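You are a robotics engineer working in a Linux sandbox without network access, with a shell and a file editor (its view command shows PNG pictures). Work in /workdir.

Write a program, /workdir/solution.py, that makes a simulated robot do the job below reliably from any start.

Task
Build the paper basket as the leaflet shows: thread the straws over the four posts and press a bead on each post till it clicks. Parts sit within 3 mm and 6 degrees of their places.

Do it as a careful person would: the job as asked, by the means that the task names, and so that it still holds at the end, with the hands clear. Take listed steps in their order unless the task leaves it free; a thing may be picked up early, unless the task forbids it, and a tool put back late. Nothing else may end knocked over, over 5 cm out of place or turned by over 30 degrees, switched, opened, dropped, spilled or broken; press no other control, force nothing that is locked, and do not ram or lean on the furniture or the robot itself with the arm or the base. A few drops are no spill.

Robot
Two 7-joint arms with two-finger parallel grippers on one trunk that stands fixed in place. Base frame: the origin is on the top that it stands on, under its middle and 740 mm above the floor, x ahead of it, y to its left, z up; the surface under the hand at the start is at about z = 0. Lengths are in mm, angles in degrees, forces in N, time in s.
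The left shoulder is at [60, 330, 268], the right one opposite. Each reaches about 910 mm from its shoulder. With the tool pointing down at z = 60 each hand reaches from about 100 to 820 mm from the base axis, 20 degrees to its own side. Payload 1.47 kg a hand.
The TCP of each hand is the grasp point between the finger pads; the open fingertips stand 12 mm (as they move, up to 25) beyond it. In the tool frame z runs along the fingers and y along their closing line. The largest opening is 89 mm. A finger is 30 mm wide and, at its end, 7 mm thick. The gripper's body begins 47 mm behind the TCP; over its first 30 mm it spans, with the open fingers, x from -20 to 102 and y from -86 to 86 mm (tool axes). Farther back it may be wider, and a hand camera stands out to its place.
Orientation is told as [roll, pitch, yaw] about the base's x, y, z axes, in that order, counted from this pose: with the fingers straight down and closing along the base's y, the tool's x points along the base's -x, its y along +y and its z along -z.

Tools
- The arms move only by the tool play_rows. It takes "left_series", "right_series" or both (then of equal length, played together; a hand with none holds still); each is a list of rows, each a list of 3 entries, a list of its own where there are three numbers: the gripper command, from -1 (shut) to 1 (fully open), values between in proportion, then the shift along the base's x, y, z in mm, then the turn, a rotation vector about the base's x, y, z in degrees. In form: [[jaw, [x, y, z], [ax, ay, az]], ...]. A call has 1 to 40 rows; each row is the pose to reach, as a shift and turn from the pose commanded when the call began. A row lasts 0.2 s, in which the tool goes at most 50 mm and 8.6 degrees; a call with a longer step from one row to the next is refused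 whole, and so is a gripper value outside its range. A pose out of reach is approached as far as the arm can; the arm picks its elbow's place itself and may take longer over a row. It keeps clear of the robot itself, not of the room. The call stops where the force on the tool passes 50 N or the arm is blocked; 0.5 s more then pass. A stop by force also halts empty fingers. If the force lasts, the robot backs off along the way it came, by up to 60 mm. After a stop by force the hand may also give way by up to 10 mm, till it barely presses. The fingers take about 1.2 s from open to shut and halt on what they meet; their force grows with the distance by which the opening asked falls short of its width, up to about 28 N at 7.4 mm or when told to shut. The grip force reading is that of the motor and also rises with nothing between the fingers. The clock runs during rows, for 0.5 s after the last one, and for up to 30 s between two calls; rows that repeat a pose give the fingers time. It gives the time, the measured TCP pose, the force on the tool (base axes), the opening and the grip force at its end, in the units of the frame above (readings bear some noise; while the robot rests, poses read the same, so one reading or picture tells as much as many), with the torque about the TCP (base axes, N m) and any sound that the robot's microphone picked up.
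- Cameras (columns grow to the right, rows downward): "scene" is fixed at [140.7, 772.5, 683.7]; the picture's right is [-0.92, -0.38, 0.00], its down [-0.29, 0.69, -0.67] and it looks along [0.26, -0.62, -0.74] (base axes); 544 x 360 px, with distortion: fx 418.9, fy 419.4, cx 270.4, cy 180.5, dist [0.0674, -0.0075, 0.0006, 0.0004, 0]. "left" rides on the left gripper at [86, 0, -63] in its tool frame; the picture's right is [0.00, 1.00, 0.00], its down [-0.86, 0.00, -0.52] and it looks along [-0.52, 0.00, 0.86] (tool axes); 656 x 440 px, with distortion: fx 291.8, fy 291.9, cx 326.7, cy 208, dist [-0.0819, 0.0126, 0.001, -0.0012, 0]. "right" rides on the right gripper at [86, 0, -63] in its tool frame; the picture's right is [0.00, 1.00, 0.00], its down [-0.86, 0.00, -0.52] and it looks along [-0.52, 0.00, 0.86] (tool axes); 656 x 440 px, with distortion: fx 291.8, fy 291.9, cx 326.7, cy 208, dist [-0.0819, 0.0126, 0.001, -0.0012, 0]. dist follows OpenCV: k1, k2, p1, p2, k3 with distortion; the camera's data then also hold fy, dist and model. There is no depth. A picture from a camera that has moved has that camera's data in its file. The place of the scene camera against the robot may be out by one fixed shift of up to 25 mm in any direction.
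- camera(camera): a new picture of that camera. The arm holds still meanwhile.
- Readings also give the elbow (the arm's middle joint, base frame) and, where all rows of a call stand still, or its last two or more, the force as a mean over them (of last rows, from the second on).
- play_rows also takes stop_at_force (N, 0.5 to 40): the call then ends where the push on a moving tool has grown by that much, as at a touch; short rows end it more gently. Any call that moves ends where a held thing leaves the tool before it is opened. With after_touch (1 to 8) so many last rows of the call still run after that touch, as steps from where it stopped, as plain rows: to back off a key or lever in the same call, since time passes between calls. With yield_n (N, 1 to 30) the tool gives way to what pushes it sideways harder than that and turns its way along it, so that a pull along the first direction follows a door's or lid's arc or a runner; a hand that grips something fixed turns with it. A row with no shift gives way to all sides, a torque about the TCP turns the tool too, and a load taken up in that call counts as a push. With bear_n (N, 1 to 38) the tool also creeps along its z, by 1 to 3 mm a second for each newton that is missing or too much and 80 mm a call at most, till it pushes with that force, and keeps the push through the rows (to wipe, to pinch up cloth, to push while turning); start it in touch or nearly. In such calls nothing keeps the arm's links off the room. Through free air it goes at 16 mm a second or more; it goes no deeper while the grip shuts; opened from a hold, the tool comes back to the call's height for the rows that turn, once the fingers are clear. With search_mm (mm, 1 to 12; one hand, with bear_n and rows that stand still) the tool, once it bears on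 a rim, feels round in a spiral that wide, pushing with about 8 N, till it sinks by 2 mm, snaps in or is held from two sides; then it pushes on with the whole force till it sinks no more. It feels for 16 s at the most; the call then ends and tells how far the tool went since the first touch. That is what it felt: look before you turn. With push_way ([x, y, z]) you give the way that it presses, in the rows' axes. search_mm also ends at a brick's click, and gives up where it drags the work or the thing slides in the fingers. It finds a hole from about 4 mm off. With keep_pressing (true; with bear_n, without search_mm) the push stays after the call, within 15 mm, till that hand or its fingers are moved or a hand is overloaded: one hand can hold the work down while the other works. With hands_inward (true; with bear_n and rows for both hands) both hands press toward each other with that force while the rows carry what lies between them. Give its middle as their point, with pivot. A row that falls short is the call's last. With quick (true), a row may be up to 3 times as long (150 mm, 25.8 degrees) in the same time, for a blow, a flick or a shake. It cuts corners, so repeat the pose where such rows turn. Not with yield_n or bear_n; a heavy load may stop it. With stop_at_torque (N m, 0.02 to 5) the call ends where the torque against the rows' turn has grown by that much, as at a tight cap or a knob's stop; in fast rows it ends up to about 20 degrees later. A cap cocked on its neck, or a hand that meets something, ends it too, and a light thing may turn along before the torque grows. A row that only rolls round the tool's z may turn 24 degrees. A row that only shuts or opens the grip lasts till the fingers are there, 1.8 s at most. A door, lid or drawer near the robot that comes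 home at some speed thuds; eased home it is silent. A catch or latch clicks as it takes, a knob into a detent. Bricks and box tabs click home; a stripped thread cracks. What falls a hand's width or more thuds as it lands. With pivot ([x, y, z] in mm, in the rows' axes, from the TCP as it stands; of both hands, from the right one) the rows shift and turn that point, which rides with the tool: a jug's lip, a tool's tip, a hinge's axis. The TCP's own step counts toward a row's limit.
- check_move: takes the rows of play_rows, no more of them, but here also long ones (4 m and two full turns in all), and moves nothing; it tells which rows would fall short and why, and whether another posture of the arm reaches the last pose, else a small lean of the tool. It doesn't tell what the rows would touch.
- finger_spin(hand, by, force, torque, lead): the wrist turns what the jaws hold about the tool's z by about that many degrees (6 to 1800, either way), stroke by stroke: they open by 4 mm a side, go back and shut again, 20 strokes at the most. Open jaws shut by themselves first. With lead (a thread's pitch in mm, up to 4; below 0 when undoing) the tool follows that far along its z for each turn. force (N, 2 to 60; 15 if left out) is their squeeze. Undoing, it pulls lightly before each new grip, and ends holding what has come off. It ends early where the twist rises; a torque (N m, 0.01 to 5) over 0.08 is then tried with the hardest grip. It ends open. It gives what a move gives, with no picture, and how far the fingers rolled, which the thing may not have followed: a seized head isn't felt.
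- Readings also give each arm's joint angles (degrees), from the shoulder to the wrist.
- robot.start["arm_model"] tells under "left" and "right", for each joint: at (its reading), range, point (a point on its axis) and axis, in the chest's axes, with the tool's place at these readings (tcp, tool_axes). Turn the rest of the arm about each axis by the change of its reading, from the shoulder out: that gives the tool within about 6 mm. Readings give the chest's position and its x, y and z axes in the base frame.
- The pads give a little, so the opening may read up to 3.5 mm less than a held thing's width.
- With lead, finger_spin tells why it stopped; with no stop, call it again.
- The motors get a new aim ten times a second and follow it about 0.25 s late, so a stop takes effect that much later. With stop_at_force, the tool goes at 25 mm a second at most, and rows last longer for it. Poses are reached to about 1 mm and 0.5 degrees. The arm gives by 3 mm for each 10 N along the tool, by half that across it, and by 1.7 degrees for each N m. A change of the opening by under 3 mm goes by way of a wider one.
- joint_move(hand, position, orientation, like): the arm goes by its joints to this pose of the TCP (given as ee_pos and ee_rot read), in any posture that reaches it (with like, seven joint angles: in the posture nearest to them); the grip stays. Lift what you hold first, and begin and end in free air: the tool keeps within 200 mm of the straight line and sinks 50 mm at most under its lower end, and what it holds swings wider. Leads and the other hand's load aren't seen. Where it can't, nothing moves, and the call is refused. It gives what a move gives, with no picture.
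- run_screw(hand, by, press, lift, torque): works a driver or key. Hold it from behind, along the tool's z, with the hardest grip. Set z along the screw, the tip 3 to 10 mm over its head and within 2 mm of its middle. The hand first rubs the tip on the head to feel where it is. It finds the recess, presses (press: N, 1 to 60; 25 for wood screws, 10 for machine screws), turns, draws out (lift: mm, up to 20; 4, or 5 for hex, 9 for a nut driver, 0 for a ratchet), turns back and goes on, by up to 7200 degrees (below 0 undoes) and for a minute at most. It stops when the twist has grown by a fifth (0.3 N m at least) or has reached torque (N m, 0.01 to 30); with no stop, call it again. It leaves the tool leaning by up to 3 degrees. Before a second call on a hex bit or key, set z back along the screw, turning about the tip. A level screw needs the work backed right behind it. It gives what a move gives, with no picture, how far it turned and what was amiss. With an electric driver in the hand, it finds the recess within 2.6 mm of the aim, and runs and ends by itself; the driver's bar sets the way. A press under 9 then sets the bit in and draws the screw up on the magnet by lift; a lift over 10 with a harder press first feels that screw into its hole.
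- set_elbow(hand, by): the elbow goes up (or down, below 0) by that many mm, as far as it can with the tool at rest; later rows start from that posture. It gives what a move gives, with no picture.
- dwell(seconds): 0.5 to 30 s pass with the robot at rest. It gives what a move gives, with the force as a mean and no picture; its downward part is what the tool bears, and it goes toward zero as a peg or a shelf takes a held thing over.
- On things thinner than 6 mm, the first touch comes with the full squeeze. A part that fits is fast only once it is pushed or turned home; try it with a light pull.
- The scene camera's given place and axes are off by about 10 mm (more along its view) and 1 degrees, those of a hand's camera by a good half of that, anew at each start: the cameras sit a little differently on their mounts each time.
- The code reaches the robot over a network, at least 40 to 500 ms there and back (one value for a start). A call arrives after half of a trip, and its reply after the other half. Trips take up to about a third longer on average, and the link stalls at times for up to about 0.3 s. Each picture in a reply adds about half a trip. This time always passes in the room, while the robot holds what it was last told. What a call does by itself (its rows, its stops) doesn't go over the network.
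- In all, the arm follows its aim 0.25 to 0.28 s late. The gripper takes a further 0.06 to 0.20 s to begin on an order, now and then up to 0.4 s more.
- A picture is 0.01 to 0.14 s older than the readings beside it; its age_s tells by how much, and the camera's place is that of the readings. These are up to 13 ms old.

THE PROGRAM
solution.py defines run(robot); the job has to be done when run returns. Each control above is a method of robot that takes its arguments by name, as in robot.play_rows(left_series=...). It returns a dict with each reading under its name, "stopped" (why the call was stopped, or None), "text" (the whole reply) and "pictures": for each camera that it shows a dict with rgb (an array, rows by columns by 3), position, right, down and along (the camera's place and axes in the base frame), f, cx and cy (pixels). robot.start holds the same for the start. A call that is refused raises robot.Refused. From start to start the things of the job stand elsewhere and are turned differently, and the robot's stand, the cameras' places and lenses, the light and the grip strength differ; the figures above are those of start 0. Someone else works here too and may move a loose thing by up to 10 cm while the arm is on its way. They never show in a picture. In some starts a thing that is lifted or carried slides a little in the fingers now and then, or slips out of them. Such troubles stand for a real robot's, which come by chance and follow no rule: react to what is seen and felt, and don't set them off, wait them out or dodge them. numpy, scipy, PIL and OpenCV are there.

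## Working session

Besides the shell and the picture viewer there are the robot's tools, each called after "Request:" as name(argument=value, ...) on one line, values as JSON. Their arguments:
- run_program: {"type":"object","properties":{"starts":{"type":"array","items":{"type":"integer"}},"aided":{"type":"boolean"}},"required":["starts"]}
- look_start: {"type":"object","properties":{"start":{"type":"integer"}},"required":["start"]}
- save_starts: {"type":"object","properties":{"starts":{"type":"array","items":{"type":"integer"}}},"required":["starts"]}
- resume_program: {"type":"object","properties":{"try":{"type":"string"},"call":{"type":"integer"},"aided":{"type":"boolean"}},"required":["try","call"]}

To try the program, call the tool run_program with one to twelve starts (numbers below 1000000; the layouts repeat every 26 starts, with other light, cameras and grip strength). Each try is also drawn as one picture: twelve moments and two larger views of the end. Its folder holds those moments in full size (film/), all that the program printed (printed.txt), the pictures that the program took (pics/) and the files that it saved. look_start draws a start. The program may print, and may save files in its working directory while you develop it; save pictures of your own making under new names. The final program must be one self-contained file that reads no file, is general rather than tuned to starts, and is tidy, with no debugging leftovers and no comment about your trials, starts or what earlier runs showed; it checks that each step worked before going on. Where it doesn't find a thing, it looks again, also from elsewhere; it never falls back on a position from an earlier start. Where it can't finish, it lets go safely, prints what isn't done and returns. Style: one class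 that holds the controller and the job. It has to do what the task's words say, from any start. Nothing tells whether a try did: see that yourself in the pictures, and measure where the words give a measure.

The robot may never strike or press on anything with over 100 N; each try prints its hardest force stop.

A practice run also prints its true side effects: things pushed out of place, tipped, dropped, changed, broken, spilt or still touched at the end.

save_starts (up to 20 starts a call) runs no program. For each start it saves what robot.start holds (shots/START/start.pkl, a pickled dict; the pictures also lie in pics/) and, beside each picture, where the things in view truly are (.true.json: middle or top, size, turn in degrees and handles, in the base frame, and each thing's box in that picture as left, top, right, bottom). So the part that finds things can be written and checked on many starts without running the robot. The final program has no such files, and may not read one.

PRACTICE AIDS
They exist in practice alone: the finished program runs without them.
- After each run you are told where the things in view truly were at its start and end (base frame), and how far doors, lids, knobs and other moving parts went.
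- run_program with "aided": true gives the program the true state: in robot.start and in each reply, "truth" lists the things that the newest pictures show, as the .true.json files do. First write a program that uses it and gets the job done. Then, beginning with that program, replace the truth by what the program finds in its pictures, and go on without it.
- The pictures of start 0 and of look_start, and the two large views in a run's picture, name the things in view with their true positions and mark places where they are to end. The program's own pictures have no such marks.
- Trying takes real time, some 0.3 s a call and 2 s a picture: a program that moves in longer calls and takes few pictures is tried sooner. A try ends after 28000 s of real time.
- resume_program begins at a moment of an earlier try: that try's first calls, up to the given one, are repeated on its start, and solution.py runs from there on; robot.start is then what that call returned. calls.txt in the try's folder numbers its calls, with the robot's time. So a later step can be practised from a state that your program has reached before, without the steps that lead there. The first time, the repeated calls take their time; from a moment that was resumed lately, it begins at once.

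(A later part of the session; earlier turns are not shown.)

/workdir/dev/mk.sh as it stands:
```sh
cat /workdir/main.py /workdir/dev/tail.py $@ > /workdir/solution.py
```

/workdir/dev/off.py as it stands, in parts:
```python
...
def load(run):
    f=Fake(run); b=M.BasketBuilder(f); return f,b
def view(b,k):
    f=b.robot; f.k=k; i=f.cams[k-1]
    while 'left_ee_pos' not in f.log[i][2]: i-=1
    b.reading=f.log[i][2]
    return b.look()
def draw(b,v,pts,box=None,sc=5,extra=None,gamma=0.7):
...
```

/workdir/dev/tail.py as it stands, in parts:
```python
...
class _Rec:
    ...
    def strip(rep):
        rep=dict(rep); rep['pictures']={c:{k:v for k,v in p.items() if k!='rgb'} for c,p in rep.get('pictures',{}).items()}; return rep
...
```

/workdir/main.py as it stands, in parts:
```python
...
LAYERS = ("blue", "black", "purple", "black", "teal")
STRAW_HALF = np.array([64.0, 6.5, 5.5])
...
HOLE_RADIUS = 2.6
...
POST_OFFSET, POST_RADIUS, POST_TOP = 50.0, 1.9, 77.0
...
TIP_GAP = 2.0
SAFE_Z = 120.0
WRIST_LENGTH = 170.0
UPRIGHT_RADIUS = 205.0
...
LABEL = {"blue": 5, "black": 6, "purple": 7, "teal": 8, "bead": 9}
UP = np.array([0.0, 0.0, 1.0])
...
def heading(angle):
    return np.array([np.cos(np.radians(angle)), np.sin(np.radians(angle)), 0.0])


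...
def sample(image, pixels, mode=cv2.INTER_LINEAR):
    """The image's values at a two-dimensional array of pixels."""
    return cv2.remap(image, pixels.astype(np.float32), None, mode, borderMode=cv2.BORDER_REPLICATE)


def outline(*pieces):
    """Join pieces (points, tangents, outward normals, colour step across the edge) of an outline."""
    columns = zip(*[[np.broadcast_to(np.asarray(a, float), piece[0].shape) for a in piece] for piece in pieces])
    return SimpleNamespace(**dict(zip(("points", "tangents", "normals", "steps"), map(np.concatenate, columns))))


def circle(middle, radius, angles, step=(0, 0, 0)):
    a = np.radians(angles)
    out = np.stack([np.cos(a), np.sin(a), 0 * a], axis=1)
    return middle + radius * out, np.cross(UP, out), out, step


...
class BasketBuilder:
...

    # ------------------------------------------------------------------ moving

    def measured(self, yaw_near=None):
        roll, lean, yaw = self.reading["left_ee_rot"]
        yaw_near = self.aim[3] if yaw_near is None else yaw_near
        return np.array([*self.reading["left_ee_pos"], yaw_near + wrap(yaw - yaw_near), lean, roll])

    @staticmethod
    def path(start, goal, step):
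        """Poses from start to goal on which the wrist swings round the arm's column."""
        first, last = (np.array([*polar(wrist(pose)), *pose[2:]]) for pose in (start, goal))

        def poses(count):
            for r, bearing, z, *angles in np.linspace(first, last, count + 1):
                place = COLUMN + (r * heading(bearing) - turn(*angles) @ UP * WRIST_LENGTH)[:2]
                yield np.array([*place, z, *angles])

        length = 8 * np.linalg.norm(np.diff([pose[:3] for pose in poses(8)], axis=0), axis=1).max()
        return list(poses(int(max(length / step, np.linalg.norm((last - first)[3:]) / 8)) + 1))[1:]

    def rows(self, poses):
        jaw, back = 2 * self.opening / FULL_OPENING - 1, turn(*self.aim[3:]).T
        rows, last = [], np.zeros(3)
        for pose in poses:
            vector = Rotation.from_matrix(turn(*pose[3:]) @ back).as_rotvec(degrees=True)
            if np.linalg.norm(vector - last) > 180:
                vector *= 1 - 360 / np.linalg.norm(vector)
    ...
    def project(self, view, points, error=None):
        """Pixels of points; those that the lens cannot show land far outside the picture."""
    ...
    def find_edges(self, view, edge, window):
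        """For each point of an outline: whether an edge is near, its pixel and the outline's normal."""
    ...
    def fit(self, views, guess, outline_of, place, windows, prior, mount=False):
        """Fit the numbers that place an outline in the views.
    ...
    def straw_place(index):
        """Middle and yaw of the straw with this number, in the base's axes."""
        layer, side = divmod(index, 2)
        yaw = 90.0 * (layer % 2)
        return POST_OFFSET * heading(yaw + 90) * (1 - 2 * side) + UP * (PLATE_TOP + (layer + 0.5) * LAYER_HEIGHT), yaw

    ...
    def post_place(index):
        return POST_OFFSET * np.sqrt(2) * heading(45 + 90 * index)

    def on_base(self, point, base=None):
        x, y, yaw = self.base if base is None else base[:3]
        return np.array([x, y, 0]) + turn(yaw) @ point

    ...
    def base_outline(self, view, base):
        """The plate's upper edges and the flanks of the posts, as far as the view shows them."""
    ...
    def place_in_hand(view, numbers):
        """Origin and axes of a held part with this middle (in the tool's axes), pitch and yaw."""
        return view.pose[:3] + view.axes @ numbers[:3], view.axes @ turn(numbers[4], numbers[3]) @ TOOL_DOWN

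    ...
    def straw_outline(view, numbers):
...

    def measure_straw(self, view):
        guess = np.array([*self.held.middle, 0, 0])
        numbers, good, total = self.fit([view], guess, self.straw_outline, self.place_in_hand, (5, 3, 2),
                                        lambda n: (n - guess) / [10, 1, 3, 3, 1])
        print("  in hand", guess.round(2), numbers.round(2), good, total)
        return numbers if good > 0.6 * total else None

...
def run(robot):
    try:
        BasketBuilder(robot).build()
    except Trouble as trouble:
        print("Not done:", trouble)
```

```bash
cd /workdir; grep -h -E "heard|stopped" runs/011_start*/printed.txt | sed 's/.*op [0-9.]* //; s/row [0-9]*/row N/' | sort | uniq -c | sort -rn | head -20; grep -c "fall short" runs/011_start*/printed.txt; awk '/^part 10/{p=1} p' runs/011_start11/printed.txt | cut -c1-190 | head -150
```

```text
     96 {'stop_at_force': 3} ['stopped in row N (left hand): touch']
     43 {'stop_at_force': 5} ['stopped in row N (left hand): touch']
      8 {'stop_at_force': 3} ['heard: snap', 'stopped in row N (left hand): touch']
      1 {'stop_at_force': 4} ['stopped in row N (left hand): touch']
runs/011_start11/printed.txt:5
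runs/011_start16/printed.txt:0
runs/011_start3/printed.txt:0
runs/011_start5/printed.txt:2
part 10
      .195 t300 [187.9, 171.6, 121.6] [0.7, 50.0, -113.1] F [-0.2, 0.0, -0.6] op 30.1  
      .196 pic 43 
  seen bead [227.  260.9] 0.0 grip [ 222.7  249.3   29.6 -113.4   50.     0. ] 0 30.0 3.8 1
      .197 t303 [223.3, 251.5, 49.9] [0.2, 49.8, -113.4] F [0.3, 0.1, 0.0] op 30.1  
      .198 t305 [222.8, 251.5, 28.6] [0.1, 49.7, -113.6] F [-0.5, 0.1, 0.1] op 30.1 {'stop_at_force': 4} 
      .199 t307 [222.8, 251.5, 28.7] [0.1, 49.6, -113.5] F [-0.2, -0.6, 0.8] op 16.7  
      .200 t309 [188.0, 176.2, 119.8] [0.1, 49.7, -113.5] F [0.0, 0.6, 0.4] op 16.7  
  lay down at [ 204.  145.   30. -113.   50.    0.]
      .202 t311 [204.4, 146.2, 49.2] [0.1, 49.6, -113.5] F [0.3, 0.0, -0.7] op 16.7  
      .203 t313 [204.0, 144.0, 28.5] [0.1, 49.6, -113.5] F [1.2, -0.2, 1.4] op 16.7 {'stop_at_force': 3} ['stopped in row 6 (left hand): touch']
      .204 t314 [204.0, 144.1, 28.5] [0.1, 49.6, -113.5] F [0.8, 0.1, 1.2] op 30.0  
      .205 t316 [204.8, 144.3, 121.0] [0.2, 49.3, -113.6] F [0.1, 0.8, 0.3] op 30.0  
      .206 pic 44 ['wooden bead [208. 152.   8.] y-22.0 t0']
      .208 t323 [251.2, 376.6, 120.7] [-0.3, 35.3, 60.4] F [-0.3, -0.2, 0.4] op 30.0  
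      .209 pic 45 
  seen bead [227.1 329.9] 0.0 grip [ 229.2  333.    31.1 -299.6   35.     0. ] 0 30.0 24.6 1
      .210 t325 [228.9, 332.2, 50.6] [-0.1, 35.2, 60.5] F [-0.3, -0.3, -0.2] op 30.0  
      .211 t327 [228.4, 332.8, 31.5] [-0.1, 35.3, 60.5] F [-0.2, -0.8, -0.4] op 30.0 {'stop_at_force': 4} 
      .212 t328 [228.4, 332.9, 31.4] [-0.1, 35.2, 60.5] F [0.6, 1.2, -0.2] op 16.8  
      .213 t330 [252.5, 374.3, 119.1] [0.2, 35.3, 60.5] F [0.4, 0.0, 0.2] op 16.8  
  lay down at [ 283.  391.   31. -300.   35.    0.]
      .215 t332 [283.9, 391.6, 50.3] [0.2, 35.3, 60.5] F [-0.5, 0.6, 0.4] op 16.8  
      .216 t334 [284.0, 390.9, 31.4] [0.2, 35.2, 60.5] F [-0.4, 0.4, 0.1] op 16.8 {'stop_at_force': 3} ['stopped in row 6 (left hand): touch']
      .217 t336 [283.7, 390.6, 31.3] [0.2, 35.3, 60.5] F [-0.8, -0.6, 0.1] op 30.0  
      .218 t337 [282.8, 390.6, 119.4] [0.1, 35.1, 60.5] F [-0.3, 0.0, 0.0] op 30.0  
      .219 pic 46 ['wooden bead [282. 388.   8.] y14.0 t0']
      .221 t340 [282.3, 388.9, 118.5] [-0.2, 0.2, 74.7] F [0.0, -0.2, 0.3] op 30.0  
      .222 pic 47 
  seen bead [282.1 389.1] 0.0 grip [ 282.6  388.5   27.  -285.3    0.     0. ] 0 30.0 13.6 0
      .223 t342 [281.7, 389.9, 47.2] [-0.1, 0.0, 74.6] F [-0.7, 0.4, -0.7] op 30.0  
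      .224 t344 [281.6, 388.7, 27.4] [-0.2, -0.1, 74.6] F [0.2, -0.8, 0.0] op 30.0 {'stop_at_force': 4} 
      .225 t346 [281.6, 388.7, 27.5] [-0.2, -0.1, 74.6] F [0.2, 0.8, -0.6] op 17.6  
      .226 t347 [282.2, 388.9, 119.4] [-0.2, -0.1, 74.6] F [0.7, -0.1, -0.2] op 17.6  
      .227 t350 [404.9, 201.0, 120.1] [0.1, 0.2, 109.0] F [-0.2, 0.0, 0.5] op 17.6  
      .228 pic 48 ['HELD [ 0.9  0.2 20.1] tilt 1']
  in hand [-0.48 -0.   20.    0.    0.  ] [-0.82  0.05 21.37  0.76  0.  ] 54 60
  base [344.28 231.27 -70.37] 79 98
      .229 t351 [407.8, 199.9, 108.8] [-0.1, -0.5, 109.5] F [0.0, 0.2, -0.3] op 17.6  
      .230 t355 [408.9, 200.1, 91.2] [-0.1, -0.5, 109.5] F [-0.1, 0.2, -0.4] op 17.6 {'stop_at_force': 3} ['heard: snap', 'stopped in row 14 (left hand): touch']
  pressed 3 [ 0.3  0.1 -0.7 -0.1  0.3 -0.1]
      .231 t356 [408.9, 200.1, 91.2] [-0.1, -0.5, 109.5] F [0.9, 1.0, -0.6] op 29.9  
      .232 t357 [409.6, 200.7, 121.1] [-0.1, -0.5, 109.5] F [0.4, 0.4, 0.3] op 30.0  
      .233 pic 49 ['basket base [345. 230.  38.] y-71.0 t0', 'blue straw [392. 247.  14.] y109.0 t0', 'blue straw [299. 214.  14.] y-71.0 t0', 'black straw [362. 184.  25.] y-161.0 t0', 'bla
part 11
      .234 left hand would fall short: row 11, 12, 13, 14, 15, 16, 17, 18, 19, 20, 21, 22, 23, 24, 25 (row 11: the arm would meet the robot's body; short by 11.0
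      .235 left hand would fall short: row 11, 12, 13, 14, 15, 16, 17, 18, 19, 20, 21, 22, 23, 24, 25, 26 (row 11: the arm would meet the robot's body; short by 
      .236 left hand would fall short: row 12, 13, 14, 15, 16, 17, 18, 19, 20, 21, 22, 23, 24 (row 12: the arm would meet the robot's body; short by 5.0 mm and 3
      .237 left hand would fall short: row 10, 11, 12, 13, 14, 15, 16, 17, 18, 19, 20, 21, 22, 23 (row 10: the arm would meet the robot's body; short by 4.0 mm a
      .239 t364 [199.2, 218.9, 119.9] [-0.1, 34.5, -16.8] F [0.5, 0.8, 0.8] op 29.6  
      .240 pic 50 
  seen bead [152.3 234.3] 0.0 grip [ 153.3  232.3   31.1 -376.7   35.     0. ] 0 30.0 8.7 1
      .241 t366 [153.1, 235.0, 51.5] [0.0, 34.8, -16.7] F [1.0, -0.5, -0.2] op 29.6  
      .242 t368 [155.0, 233.7, 29.9] [0.1, 34.7, -16.7] F [-0.3, -0.2, -0.2] op 29.6 {'stop_at_force': 4} 
      .243 t369 [155.1, 233.7, 29.9] [0.0, 34.7, -16.7] F [0.2, -0.5, -0.2] op 16.7  
      .244 t371 [201.4, 220.7, 122.0] [0.0, 34.7, -16.7] F [-0.4, 0.0, 0.2] op 16.7  
  lay down at [ 184.  117.   31. -377.   35.    0.]
      .246 t373 [182.8, 116.2, 50.6] [0.0, 34.7, -16.7] F [-0.2, 0.1, -0.3] op 16.7  
      .247 t375 [184.2, 116.1, 29.7] [0.0, 34.7, -16.7] F [0.0, 0.1, 0.3] op 16.7 {'stop_at_force': 3} ['stopped in row 6 (left hand): touch']
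      .248 t377 [184.1, 116.1, 29.7] [0.0, 34.7, -16.7] F [0.1, -0.1, -0.3] op 30.2  
      .249 t378 [184.3, 117.5, 120.4] [0.0, 34.5, -16.7] F [0.7, 0.8, 0.2] op 30.2  
      .250 pic 51 ['wooden bead [181. 117.   8.] y27.0 t0']
      .252 t381 [181.7, 116.2, 119.3] [0.2, 0.1, 0.0] F [1.3, -0.3, -0.1] op 30.2  
      .253 pic 52 
  seen bead [182.5 117.2] 0.0 grip [ 182.1  116.9   27.  -360.2    0.     0. ] 0 30.0 6.8 0
      .254 t383 [182.1, 117.4, 46.0] [0.3, 0.2, -0.1] F [-0.5, 0.6, 0.8] op 30.2  
      .255 t385 [182.3, 117.0, 27.6] [0.2, 0.1, -0.1] F [0.4, -0.2, -0.5] op 30.2 {'stop_at_force': 4} 
      .256 t386 [182.3, 117.0, 27.3] [0.2, 0.2, -0.1] F [0.6, -0.3, 0.7] op 18.0  
      .257 t388 [184.3, 117.2, 121.2] [0.1, 0.1, 0.0] F [1.2, 0.7, 0.2] op 18.0  
      .258 t392 [374.2, 296.4, 121.2] [-0.1, -0.1, 109.7] F [0.4, -0.3, 0.4] op 18.0  
      .259 pic 53 ['HELD [ 0.3  0.4 19.2] tilt 0']
  in hand [-0.31  0.   19.8   0.    0.  ] [-1.4   0.02 21.44 -0.32 -0.  ] 52 60
  base [345.31 230.23 -70.78] 73 73
      .260 t393 [376.2, 293.4, 110.2] [0.1, 0.6, 109.0] F [-0.6, -0.6, 0.7] op 18.0  
      .261 t397 [376.5, 293.3, 90.7] [0.1, 0.5, 109.1] F [0.3, 0.3, 0.4] op 18.0 {'stop_at_force': 3} ['heard: snap', 'stopped in row 14 (left hand): touch']
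  pressed 3 [-0.   0.6 -1.2 -0.1  0.2  0.1]
      .262 t398 [376.6, 293.3, 90.6] [0.1, 0.5, 109.1] F [0.3, -0.8, 1.0] op 29.7  
      .263 t400 [375.7, 293.3, 119.7] [0.0, 0.6, 109.1] F [0.7, -0.3, 0.0] op 29.7  
      .264 pic 54 ['purple straw [299. 212.  36.] y-72.0 t0', 'purple straw [393. 245.  36.] y-71.0 t0', 'black straw [329. 276.  47.] y19.0 t0', 'teal straw [393. 245.  58.] y-71.0 t0', 'wo
part 12
      .266 t403 [211.2, 154.2, 121.3] [0.0, -0.1, 115.3] F [0.3, 0.0, 0.5] op 29.7  
      .267 pic 55 
  seen bead [206.8 153.7] 0.0 grip [ 209.3  152.9   27.  -244.9    0.     0. ] 0 30.0 31.2 0
      .268 t405 [205.8, 155.3, 47.0] [0.1, -0.2, 115.3] F [-0.2, 0.1, 0.3] op 29.7  
      .269 t406 [207.0, 154.5, 26.9] [0.1, -0.1, 115.3] F [0.4, -0.3, 0.1] op 29.7 {'stop_at_force': 4} 
      .270 t408 [207.0, 154.5, 27.0] [0.1, -0.1, 115.3] F [0.2, -0.1, -0.5] op 17.1  
      .271 t410 [206.4, 152.9, 119.3] [0.1, -0.1, 115.3] F [0.8, 0.3, -0.5] op 17.1  
      .272 t412 [280.8, 259.8, 121.0] [-0.1, -0.1, 109.5] F [-0.5, 0.0, -0.2] op 17.1  
      .273 pic 56 ['HELD [ 2.1 -0.5 19. ] tilt 0']
  in hand [ 0.69  0.   19.5   0.    0.  ] [-0.14  0.12 21.3   0.24  0.  ] 52 60
  base [346.28 226.79 -71.3 ] 43 43
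      .274 t413 [282.6, 256.9, 108.4] [0.0, -0.1, 109.1] F [-0.8, -0.2, 0.6] op 17.1  
      .275 t415 [283.7, 256.5, 103.0] [0.0, -0.1, 109.1] F [-0.8, -1.0, 0.2] op 17.1 {'stop_at_force': 3} ['stopped in row 6 (left hand): touch']
  pressed 3 [ 0.6 -1.4 11.2  0.4  0.1  0. ]
      .276 t416 [282.7, 259.6, 119.7] [0.0, -0.4, 108.6] F [0.2, 0.1, -0.1] op 17.1  
      .277 pic 57 ['HELD [ 1.7  0.2 19.7] tilt 0']
  in hand [ 0.69  0.   19.5   0.    0.  ] [-0.07  0.13 21.22  0.03 -0.  ] 54 60
  base [346.74 225.38 -71.41] 27 43
  base [338.32 250.29 -71.29] 45 67
      .278 t419 [275.2, 280.9, 108.1] [0.0, -0.3, 108.7] F [0.0, 0.8, -0.4] op 17.1  
      .279 t422 [274.9, 281.1, 89.0] [0.0, -0.4, 108.6] F [-1.5, 0.7, -0.2] op 17.1 {'stop_at_force': 3} 
  pressed 3 [-0.2 -0.5 -2.7 -0.1 -0.4  0. ]
      .280 t423 [274.9, 281.4, 88.5] [0.0, -0.4, 108.6] F [0.1, 1.4, 1.5] op 17.1 {'stop_at_force': 6} 
  pressed 6 [-0.2 -0.2 -3.2 -0.1 -0.4  0. ]
      .281 t424 [275.0, 281.6, 87.7] [0.0, -0.4, 108.6] F [-0.9, 2.9, 4.5] op 17.1 {'stop_at_force': 9} 
  pressed 9 [-0.1  0.  -4.  -0.1 -0.4  0. ]
      .282 t425 [275.1, 280.2, 85.6] [0.1, -0.3, 108.6] F [0.0, -0.6, -0.4] op 17.1 {'stop_at_force': 12} 
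  pressed 12 [ 0.  -1.4 -6.1 -0.1 -0.3  0.1]
      .283 t426 [275.5, 280.5, 85.0] [0.0, -0.4, 108.5] F [0.5, 0.4, 0.3] op 17.1 {'stop_at_force': 15} 
  pressed 15 [ 0.4 -1.1 -6.7 -0.2 -0.4  0. ]
      .284 t427 [275.1, 280.8, 119.3] [0.0, -0.4, 108.6] F [-0.4, -0.1, -0.5] op 17.1  
      .285 pic 58 ['basket base [347. 227.  38.] y-71.0 t0', 'blue straw [394. 244.  14.] y110.0 t0', 'blue straw [300. 210.  14.] y-71.0 t0', 'black straw [363. 180.  25.] y-160.0 t0', 'bla
  in hand [ 0.69  0.   19.5   0.    0.  ] [ 0.08  0.14 21.06 -0.05 -0.  ] 52 60
  base [338.2  250.25 -70.57] 19 43
  base [343.88 234.05 -70.53] 20 43
  LOST
      .286 t430 [275.0, 280.8, 119.2] [0.0, -0.4, 108.6] F [1.0, 0.5, 0.2] op 17.1  
      .287 pic 59 ['HELD [ 2.2 -0.4 19.2] tilt 0']
  in hand [ 0.69  0.   19.5   0.    0.  ] [ 0.04  0.13 21.11  0.07  0.  ] 53 60
  base [338.16 250.24 -70.52] 20 43
  base [343.88 233.98 -70.54] 20 43
  LOST
  NOT PLACED
  lay down at [ 290.  330.   27. -251.    0.    0.]
      .289 t433 [289.0, 329.9, 45.5] [0.0, -0.3, 108.6] F [0.8, 0.3, -0.5] op 17.1  
      .290 t435 [289.1, 329.7, 26.5] [0.0, -0.4, 108.6] F [0.6, 0.7, 0.9] op 17.1 {'stop_at_force': 3} ['stopped in row 6 (left hand): touch']
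      .291 t437 [289.1, 329.6, 26.5] [0.0, -0.4, 108.6] F [-0.3, 0.8, -0.5] op 29.8  
      .292 t438 [290.1, 330.1, 120.1] [-0.2, -0.3, 108.6] F [0.2, -1.0, 0.5] op 29.8  
      .293 pic 60 ['wooden bead [290. 328.   8.] y-27.0 t0']
      .295 t443 [423.3, 322.5, 119.6] [-0.3, 0.1, -136.4] F [0.4, -0.8, -0.4] op 29.8  
      .296 pic 61 
  seen bead [287.4 327.4] 0.0 grip [ 423.   322.2   27.  -136.2    0.     0. ] 0 30.0 4.1 0
      .297 left hand would fall short: row 5, 6, 7, 8, 9, 10, 11, 12, 13 (row 5: joint 6, 7 at its end (1 is at the shoulder); short by 4.0 mm and 2.0 degrees; a
      .299 t451 [287.3, 326.6, 120.7] [0.0, 0.1, 104.0] F [0.4, -0.4, 0.3] op 29.8  
      .300 pic 62 
  seen bead [289.3 329. ] 0.0 grip [ 287.4  327.4   27.  -255.6    0.     0. ] 0 30.0 -1.1 0
      .301 t453 [289.8, 330.1, 46.7] [0.0, 0.1, 104.1] F [0.6, 0.8, 0.4] op 29.8  
      .302 t454 [288.8, 329.3, 27.5] [0.0, 0.1, 104.1] F [-0.5, 0.6, -0.3] op 29.8 {'stop_at_force': 4} 
      .303 t456 [288.9, 329.3, 27.6] [0.0, 0.1, 104.1] F [-1.2, -0.1, -0.2] op 16.2  
      .304 t458 [290.1, 330.2, 121.5] [0.0, 0.1, 104.1] F [0.1, -0.1, -1.0] op 16.2  
      .305 t459 [275.0, 281.9, 120.5] [-0.1, 0.2, 108.4] F [0.3, 0.0, 0.7] op 16.2  
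      .306 pic 63 ['HELD [ 1.1 -0.6 19.5] tilt 0']
  in hand [ 0.41 -0.   20.1   0.    0.  ] [-1.06  0.11 22.03 -0.5  -0.  ] 51 60
  base [337.95 250.16 -70.62] 19 43
  base [338.19 249.5  -70.73] 23 40
  LOST
      .307 t461 [275.2, 282.1, 120.6] [-0.1, 0.2, 108.4] F [-0.3, -0.1, -0.8] op 16.2  
      .308 pic 64 ['HELD [ 1.2 -0.4 19.6] tilt 0']
  in hand [ 0.41 -0.   20.1   0.    0.  ] [-1.15  0.09 22.11 -0.51  0.  ] 50 60
  base [338.05 250.2  -70.7 ] 18 43
```

```bash
cd /workdir; cat >> dev/off.py <<'E'
import re
from types import SimpleNamespace
def nums(s): return np.array([float(x) for x in re.findall(r'-?\d+\.?\d*(?:e-?\d+)?',s)])
def hovers(run):
    """yield builder, view, record for each in-hand picture of an aided run"""
    f,b=load(run); part=0; k=None; recs=[]
    for l in open(run+'/printed.txt'):
        if l.startswith('calibration'): cal=nums(l.split(']')[0])
        elif l.startswith('part '): part=int(l.split()[1])
        elif re.match(r'\s+\.\d+ pic',l): k=int(l.split()[2])
        elif l.startswith('  in hand'): recs.append((part,k,nums(l.split(']')[0])))
    b.mount_error=cal[3:]
    for part,k,guess in recs:
        v=view(b,k); T=f.log[f.cams[k-1]][2]['truth']
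        tb=[t for t in T if t['name']=='basket base']
        if not tb: continue
        base=np.array([*tb[0]['centre'][:2],tb[0]['yaw']],float)
        H=[((np.array(t['centre'])-v.pose[:3])@v.axes,t) for t in T]
        h,t=min(H,key=lambda a:np.linalg.norm(a[0]-[0,0,20]))
        kind='bead' if part>=10 else M.LAYERS[part//2]
        b.base=base; b.placed=[placed(b,i) for i in range(part)]
        b.held=SimpleNamespace(kind=kind,middle=guess[:3],axes=M.TOOL_DOWN,half=M.BEAD_HALF if part>=10 else M.STRAW_HALF,width=13)
        yield b,v,SimpleNamespace(run=run[-10:],part=part,k=k,kind=kind,guess=guess,true=h,base=base,thing=t)
def placed(b,i):
    if i<10: return (*b.straw_place(i),M.STRAW_HALF)
    return (b.post_place(i-10)+M.UP*70.5,0,M.BEAD_HALF)
E
cat > dev/t6.py <<'E'
from off import *
from main import *
ims=[]
for s in (3,5,11,16):
    seen=set()
    for b,v,r in hovers(f'/workdir/runs/011_start{s}'):
        if r.part in (0,2,4,6,8) and r.part not in seen and s in(5,16,11):
            seen.add(r.part)
            n=np.array([r.true[0],0,r.guess[2],0,0]); o,a=b.place_in_hand(v,n)
            P=b.straw_outline(v,n).points@a.T+o
            row=[]
            for x in (-52,50):
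                c=b.project(v,o+a@np.array([x,0,5.5])).astype(int)
                hh=20 if x>0 else 10
                row.append(draw(b,v,P,(c[0]-hh*3//2,c[1]-hh*3//2,c[0]+hh*3//2,c[1]+hh*3//2),sc=80//hh,gamma=0.6))
            ims.append(np.vstack(row))
cv2.imwrite('a.png',np.vstack([np.hstack(ims[i:i+5]) for i in range(0,15,5)]))
E
cd dev; python3 t6.py
```

```text
(no output)
```

View /workdir/dev/a.png

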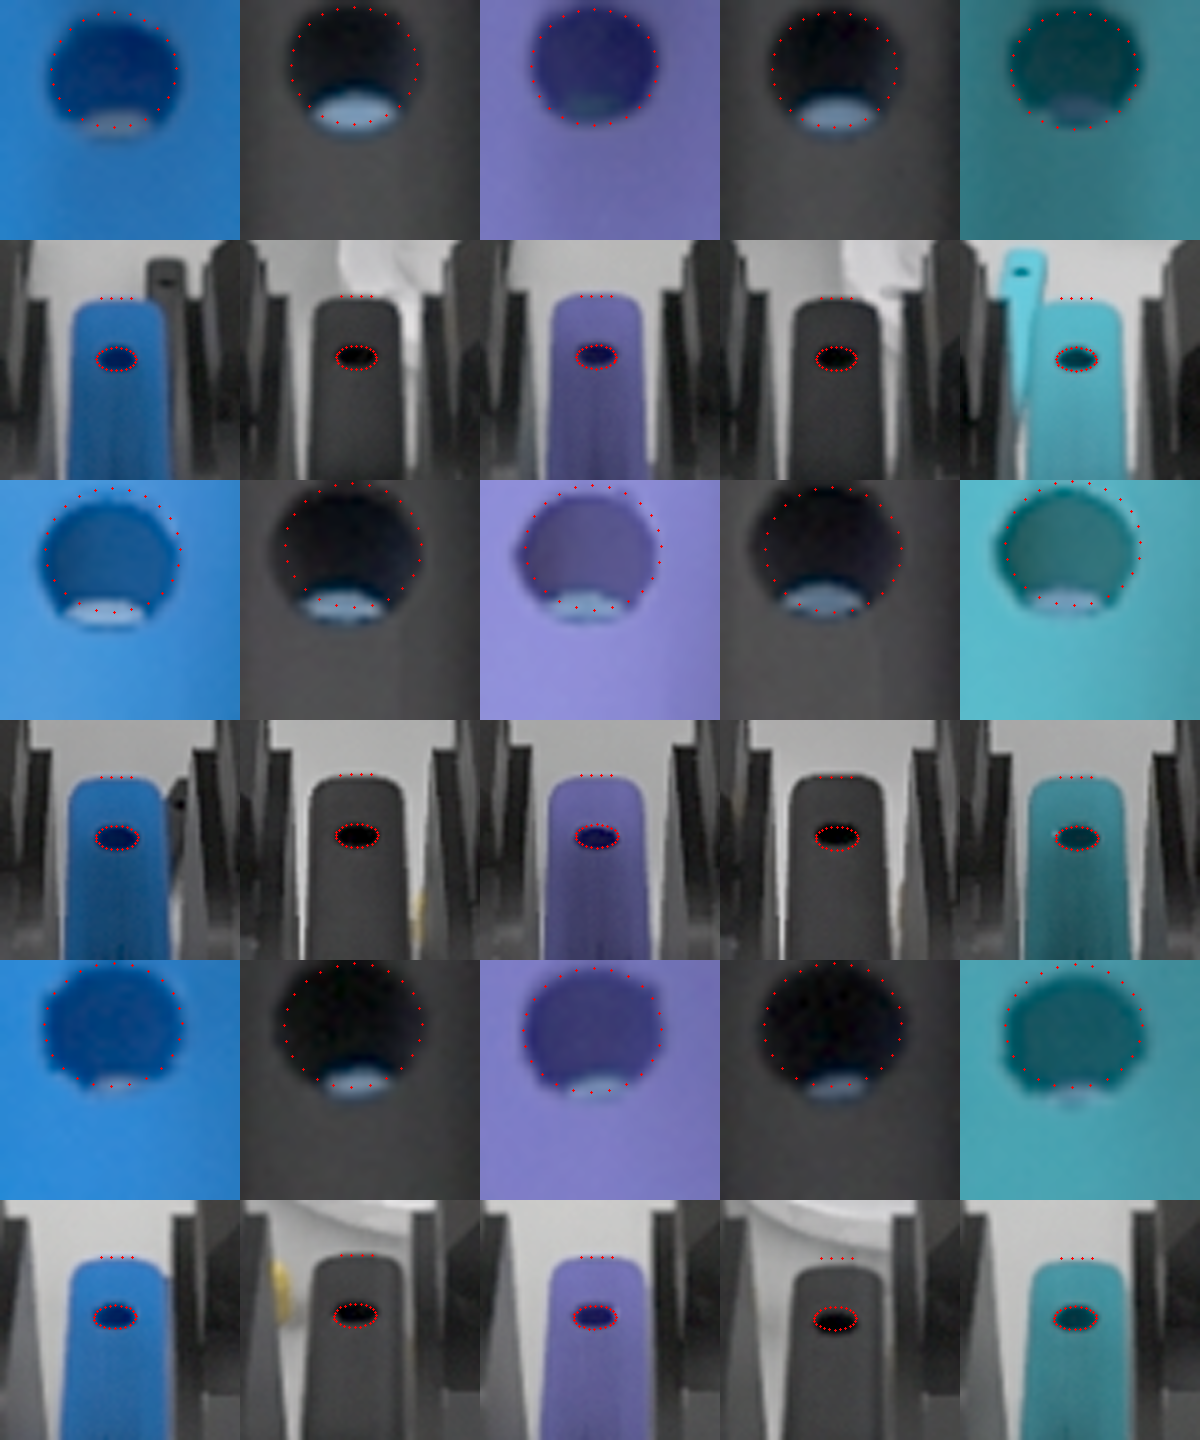

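```bash
cd /workdir; cat > dev/ed.py <<'E'
import re
class Ed:
    def __init__(s,f='/workdir/main.py'): s.f=f; s.s=open(f).read()
    def rep(s,a,b,cnt=1):
        assert s.s.count(a)>=1,a
        s.s=s.s.replace(a,b) if cnt==0 else s.s.replace(a,b,cnt)
    def fn(s,name,new,indent='    '):
        m=re.search(r'(?ms)^(?:%s@staticmethod\n)?%sdef %s\(.*?(?=^\n%s(?:def |@|# --)|^\n\n\S|\Z)'%(indent,indent,name,indent),s.s)
        assert m,name
        s.s=s.s[:m.start()]+(new.strip('\n')+'\n' if new.strip() else '')+s.s[m.end()+(0 if new.strip() else 1):]
    def save(s): open(s.f,'w').write(s.s)
E
cd dev; python3 - <<'E'
from ed import *
e=Ed()
e.fn('straw_outline','''
    @staticmethod
    def straw_outline(view, numbers):
        """The rims of the holes (without the arc through which the near one shows the ground), and the sides."""
        top, dark = UP * (STRAW_HALF[2] - 0.1), (-0.8, -0.8, -0.8)
        ahead, aside = heading(0), heading(90)
        pieces = [circle(top + POST_OFFSET * ahead, HOLE_RADIUS, np.arange(0, 360, 20), dark),
                  circle(top - POST_OFFSET * ahead, HOLE_RADIUS, np.arange(-120, 121, 10), dark)]
        pieces += [(np.linspace(-61, -24, 10)[:, None] * ahead + s * STRAW_HALF[1] * aside + 1.5 * UP, ahead, s * aside, (0, 0, 0))
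                   for s in (-1, 1)]
        return outline(*pieces)
''')
e.fn('measure_straw','''
    def spot_holes(self, view):
        """Pixels of the held straw's far and near hole: the darkest round spots along its top."""
        along = np.arange(-105.0, 85.0, 0.5)
        line = self.held.middle * [0, 0, 1] - UP * STRAW_HALF[2] + along[:, None] * heading(0)
        spots = np.concatenate([circle(0, radius, np.arange(0, 360, 30))[0] for radius in (1.5, 3.9)])
        pixels = self.project(view, view.pose[:3] + (line[:, None] + spots) @ view.axes.T)
        shade = sample(view.image.sum(axis=2), pixels) + 0.03
        score = np.log(np.percentile(shade[:, 12:], 15, axis=1) / np.percentile(shade[:, :12], 70, axis=1))
        score *= (sample(view.labels, pixels[:, 12:], cv2.INTER_NEAREST) == LABEL[self.held.kind]).mean(axis=1)
        score = np.convolve(score, np.ones(3) / 3, "same")
        return [pixels[np.where(side, score, -9).argmax()].mean(axis=0) for side in (along < -18, along > 18)]

    def measure_straw(self, view):
        guess = np.array([*self.held.middle, 0, 0])
        spotted = self.spot_holes(view)
        holes = UP * STRAW_HALF[2] + np.outer([POST_OFFSET, -POST_OFFSET], heading(0))

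        def misses(n):
            origin, axes = self.place_in_hand(view, n)
            return [*(self.project(view, origin + holes @ axes.T) - spotted).ravel(), *(n - guess) / [50, 0.2, 0.2, 20, 0.2]]

        numbers, good, total = self.fit([view], least_squares(misses, guess).x, self.straw_outline, self.place_in_hand,
                                        (4, 2.5, 2), lambda n: (n - guess) / [20, 1, ZS, 5, 1])
        print("  in hand", guess.round(2), numbers.round(2), good, total)
        return numbers if good > 0.6 * total else None
''')
e.rep('SAFE_Z = 120.0','SAFE_Z = 120.0\nZS = 0.05')
e.save()
E
cat > t7.py <<'E'
from off import *
from main import *
import io,contextlib,sys
M.ZS=float(sys.argv[1])
for s in (3,5,11,16):
    E=[]
    for b,v,r in hovers(f'/workdir/runs/011_start{s}'):
        if r.part>=10: break
        with contextlib.redirect_stdout(io.StringIO()) as o: n=b.measure_straw(v)
        g=o.getvalue().split()[-2:]
        base,good,tot=b.fit([v],r.base,b.base_outline,b.place_base,(6,3,2.5),lambda x:(x-r.base)/4)
        eb=np.r_[base[:2]-r.base[:2],0]@v.axes
        E.append(np.r_[n[:3]-r.true,n[3:],eb[:2]])
        print(s,r.part,r.kind[:4],E[-1],g,good,tot)
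    print('mean',np.mean(E,0),'sd',np.std(E,0))
E
python3 t7.py 0.05; python3 t7.py 1 | grep mean
```

```text
3 0 blue [-0.76 -0.26  0.11 -0.31 -0.08 -0.53  0.02] ['63', '63'] 308 312
3 1 blue [-1.39  0.29  0.21 -0.09 -0.11 -0.45 -0.29] ['63', '63'] 246 252
3 2 blac [-1.19  0.26  0.22 -0.08 -0.05  0.47 -0.19] ['57', '63'] 182 231
3 3 blac [-1.37 -0.01 -0.09 -0.15 -0.   -0.06  0.18] ['57', '63'] 151 175
3 4 purp [-0.59 -0.06  0.09 -0.08 -0.03 -0.08  0.05] ['63', '63'] 212 223
3 4 purp [-1.38  0.05  0.51  0.01 -0.04  0.19  0.1 ] ['62', '63'] 213 222
3 5 purp [-0.2   0.14  0.1  -0.33 -0.18 -0.19 -0.47] ['53', '63'] 148 161
3 6 blac [-0.58  0.14  0.21 -0.02 -0.05  0.52 -0.33] ['47', '63'] 158 202
3 7 blac [-1.01  0.27  0.19 -0.42 -0.09 -0.44  0.26] ['47', '63'] 131 136
3 8 teal [-1.37  0.58 -0.3   0.09 -0.06  0.3   0.2 ] ['58', '63'] 175 180
3 8 teal [-0.76 -0.47  0.18  0.07 -0.03 -0.29  0.24] ['57', '63'] 173 180
3 8 teal [-0.56 -0.37 -0.12  0.09 -0.01  0.77  0.38] ['63', '63'] 155 162
3 9 teal [-0.23  0.52 -0.21 -0.51 -0.12  0.1   0.82] ['60', '63'] 89 94
mean [-0.88  0.08  0.08 -0.13 -0.07  0.02  0.07] sd [0.42 0.3  0.21 0.19 0.05 0.39 0.33]
5 0 blue [ 0.26 -0.04  0.   -0.16  0.06  0.25  0.21] ['60', '63'] 275 283
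5 1 blue [-0.22 -0.01  0.5  -0.3   0.01  0.04  0.1 ] ['60', '63'] 255 261
5 2 blac [-0.34 -0.05  0.01  0.03  0.05  0.41  0.35] ['58', '63'] 151 219
5 3 blac [-0.84  0.22  0.21 -0.2  -0.04 -0.12  0.48] ['59', '63'] 165 198
5 4 purp [-0.29 -0.24 -0.13 -0.12 -0.01  0.27  0.41] ['60', '63'] 208 210
5 5 purp [-0.22 -0.72  0.19  0.06 -0.07  0.41 -0.71] ['62', '63'] 133 168
5 6 blac [-0.35 -0.02  0.51  0.14 -0.12  0.36 -0.19] ['48', '63'] 133 178
5 6 blac [-0.23  0.47  0.51  0.13 -0.11  0.41 -0.1 ] ['48', '63'] 133 174
5 7 blac [-0.51 -0.36 -0.39  0.04  0.07  0.22  0.26] ['47', '63'] 122 158
5 8 teal [-0.37 -0.11 -0.4   0.41 -0.03 -0.2   0.47] ['61', '63'] 125 136
5 9 teal [-0.71  0.13  0.49 -0.03  0.03  0.71  0.08] ['60', '63'] 107 115
mean [-0.35 -0.07  0.14 -0.   -0.01  0.25  0.12] sd [0.27 0.3  0.33 0.19 0.06 0.25 0.34]
11 0 blue [ 0.45  0.17  0.11 -0.17  0.11 -0.04  0.76] ['62', '63'] 258 261
11 1 blue [ 0.33 -0.14 -0.59 -0.03  0.26  0.49  0.12] ['62', '63'] 249 252
11 2 blac [-0.04 -0.04 -0.57  0.16  0.19 -0.23 -0.07] ['56', '63'] 203 220
11 3 blac [-0.68  0.29  0.31  0.28  0.16  0.31 -0.29] ['52', '63'] 205 206
11 4 purp [ 0.41  0.51 -0.29  0.13  0.07  0.15  0.04] ['61', '63'] 197 198
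11 4 purp [ 0.1  -0.37  0.32  0.07  0.09  0.26  0.1 ] ['60', '63'] 196 197
11 5 purp [ 0.12 -0.14 -0.19 -0.03  0.11  0.37 -0.27] ['58', '63'] 185 186
11 6 blac [-0.61  0.28  0.3  -0.14  0.18  0.61  0.03] ['47', '63'] 153 153
11 6 blac [-0.64  0.46  0.11 -0.13  0.14  0.22  0.09] ['47', '63'] 175 179
11 7 blac [-0.27  0.23 -0.4   0.12  0.17  0.25  0.5 ] ['47', '63'] 166 171
11 8 teal [ 0.23  0.24 -0.19 -0.19  0.23  0.33  0.16] ['60', '63'] 159 160
11 9 teal [-0.09  0.56  0.3  -0.41  0.16  0.71  1.09] ['59', '63'] 113 114
mean [-0.06  0.17 -0.06 -0.03  0.16  0.29  0.19] sd [0.39 0.28 0.33 0.18 0.05 0.25 0.39]
16 0 blue [ 0.01  0.26 -0.48 -0.07 -0.05  0.5  -0.36] ['63', '63'] 278 284
16 0 blue [-0.08 -0.16 -0.48 -0.02  0.02  0.5  -0.44] ['63', '63'] 306 311
16 1 blue [-0.5   0.16  0.43  0.13 -0.05  0.35 -0.3 ] ['61', '63'] 237 238
16 1 blue [-0.36 -0.27 -0.16  0.07  0.01 -0.09 -0.05] ['57', '63'] 234 235
16 2 blac [-0.52  0.26  0.01 -0.08  0.18  0.03  0.45] ['52', '63'] 205 231
16 3 blac [-0.63  0.61 -0.19 -0.    0.11 -0.28  0.56] ['53', '63'] 170 171
16 4 purp [-0.06 -0.17 -0.12 -0.08 -0.08  0.08 -0.01] ['63', '63'] 245 248
16 5 purp [-0.46  0.32  0.19 -0.03 -0.   -0.11  0.51] ['63', '63'] 190 196
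16 6 blac [ 0.26  0.11 -0.89  0.71  0.09 -0.46 -0.65] ['38', '63'] 162 178
16 7 blac [ 0.05  0.39 -0.01 -0.12  0.14 -0.21  0.25] ['50', '63'] 137 137
16 8 teal [ 0.4  -0.45 -0.6  -0.04  0.05 -0.16 -0.37] ['62', '63'] 156 158
16 9 teal [-0.07  0.72 -0.19 -0.28  0.02 -0.13  0.07] ['56', '63'] 93 94
mean [-0.16  0.15 -0.21  0.02  0.04  0.   -0.03] sd [0.32 0.34 0.35 0.23 0.08 0.29 0.39]
mean [-0.88  0.08  0.08 -0.14 -0.06  0.02  0.07] sd [1.02 0.32 1.08 0.61 0.07 0.39 0.33]
mean [-0.94 -0.06  0.91 -0.49 -0.01  0.25  0.12] sd [1.14 0.34 1.46 0.85 0.04 0.25 0.34]
mean [-0.85  0.15  0.91 -0.64  0.15  0.29  0.19] sd [0.97 0.29 0.89 0.51 0.06 0.25 0.39]
mean [-0.68  0.18  0.38 -0.34  0.05  0.   -0.03] sd [1.02 0.35 1.01 0.51 0.1  0.29 0.39]
```

```bash
cd /workdir/dev; cat >> off.py <<'E'
def show_fit(b,v,own_pts,place,n,sc=2,box=(0,0,656,440)):
    im=(np.clip(v.image*0.7,0,1)**0.8*255).astype(np.uint8)[...,::-1]
    x0,y0,x1,y1=box
    im=cv2.resize(im[y0:y1,x0:x1],None,fx=sc,fy=sc,interpolation=cv2.INTER_CUBIC)
    o,a=place(v,n)
    e=M.outline((o+own_pts.points@a.T,own_pts.tangents@a.T,own_pts.normals@a.T,own_pts.steps))
    good,px,out=b.find_edges(v,e,2.5); p=b.project(v,e.points); r=((px-p)*out).sum(1)
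    for pi,g,ri,oi in zip(p,good,r,out):
        c=((pi-[x0,y0]+0.5)*sc-0.5)
        col=(255,0,255) if not g else (0,255,0) if abs(ri)<0.8 else (0,0,255)
        cv2.circle(im,tuple(c.round().astype(int).tolist()),1,col,-1)
        if g: cv2.line(im,tuple(c.round().astype(int).tolist()),tuple((c+oi*ri*8).round().astype(int).tolist()),col,1)
    return im[::-1,::-1].copy()
E
cat > t8.py <<'E'
from off import *
from main import *
f,b=load('/workdir/runs/011_start3')
n=np.array([385.4,242.3,-107.46,10.25,-4.34,-6.39,-0.12,-0.19,0.08]); b.base=n[:3]; b.mount_error=n[3:]
ims=[]
for k in (1,2,3,5):
    v=view(b,k); c=b.project(v,b.on_base(UP*30)).astype(int); c=np.clip(c,[160,110],[496,330])
    ims.append(show_fit(b,v,b.base_outline(v,n),b.place_base,n,box=(c[0]-160,c[1]-110,c[0]+160,c[1]+110)))
for b,v,r in hovers('/workdir/runs/011_start5'):
    if r.part in (2,6) and len(ims)<6:
        base,good,tot=b.fit([v],r.base,b.base_outline,b.place_base,(6,3,2.5),lambda x:(x-r.base)/4)
        c=b.project(v,b.on_base(UP*30)).astype(int); c=np.clip(c,[160,110],[496,330])
        ims.append(show_fit(b,v,b.base_outline(v,base),b.place_base,base,box=(c[0]-160,c[1]-110,c[0]+160,c[1]+110)))
cv2.imwrite('a.png',np.vstack([np.hstack(ims[i:i+2]) for i in range(0,6,2)]))
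E
python3 t8.py
```

```text
(no output)
```

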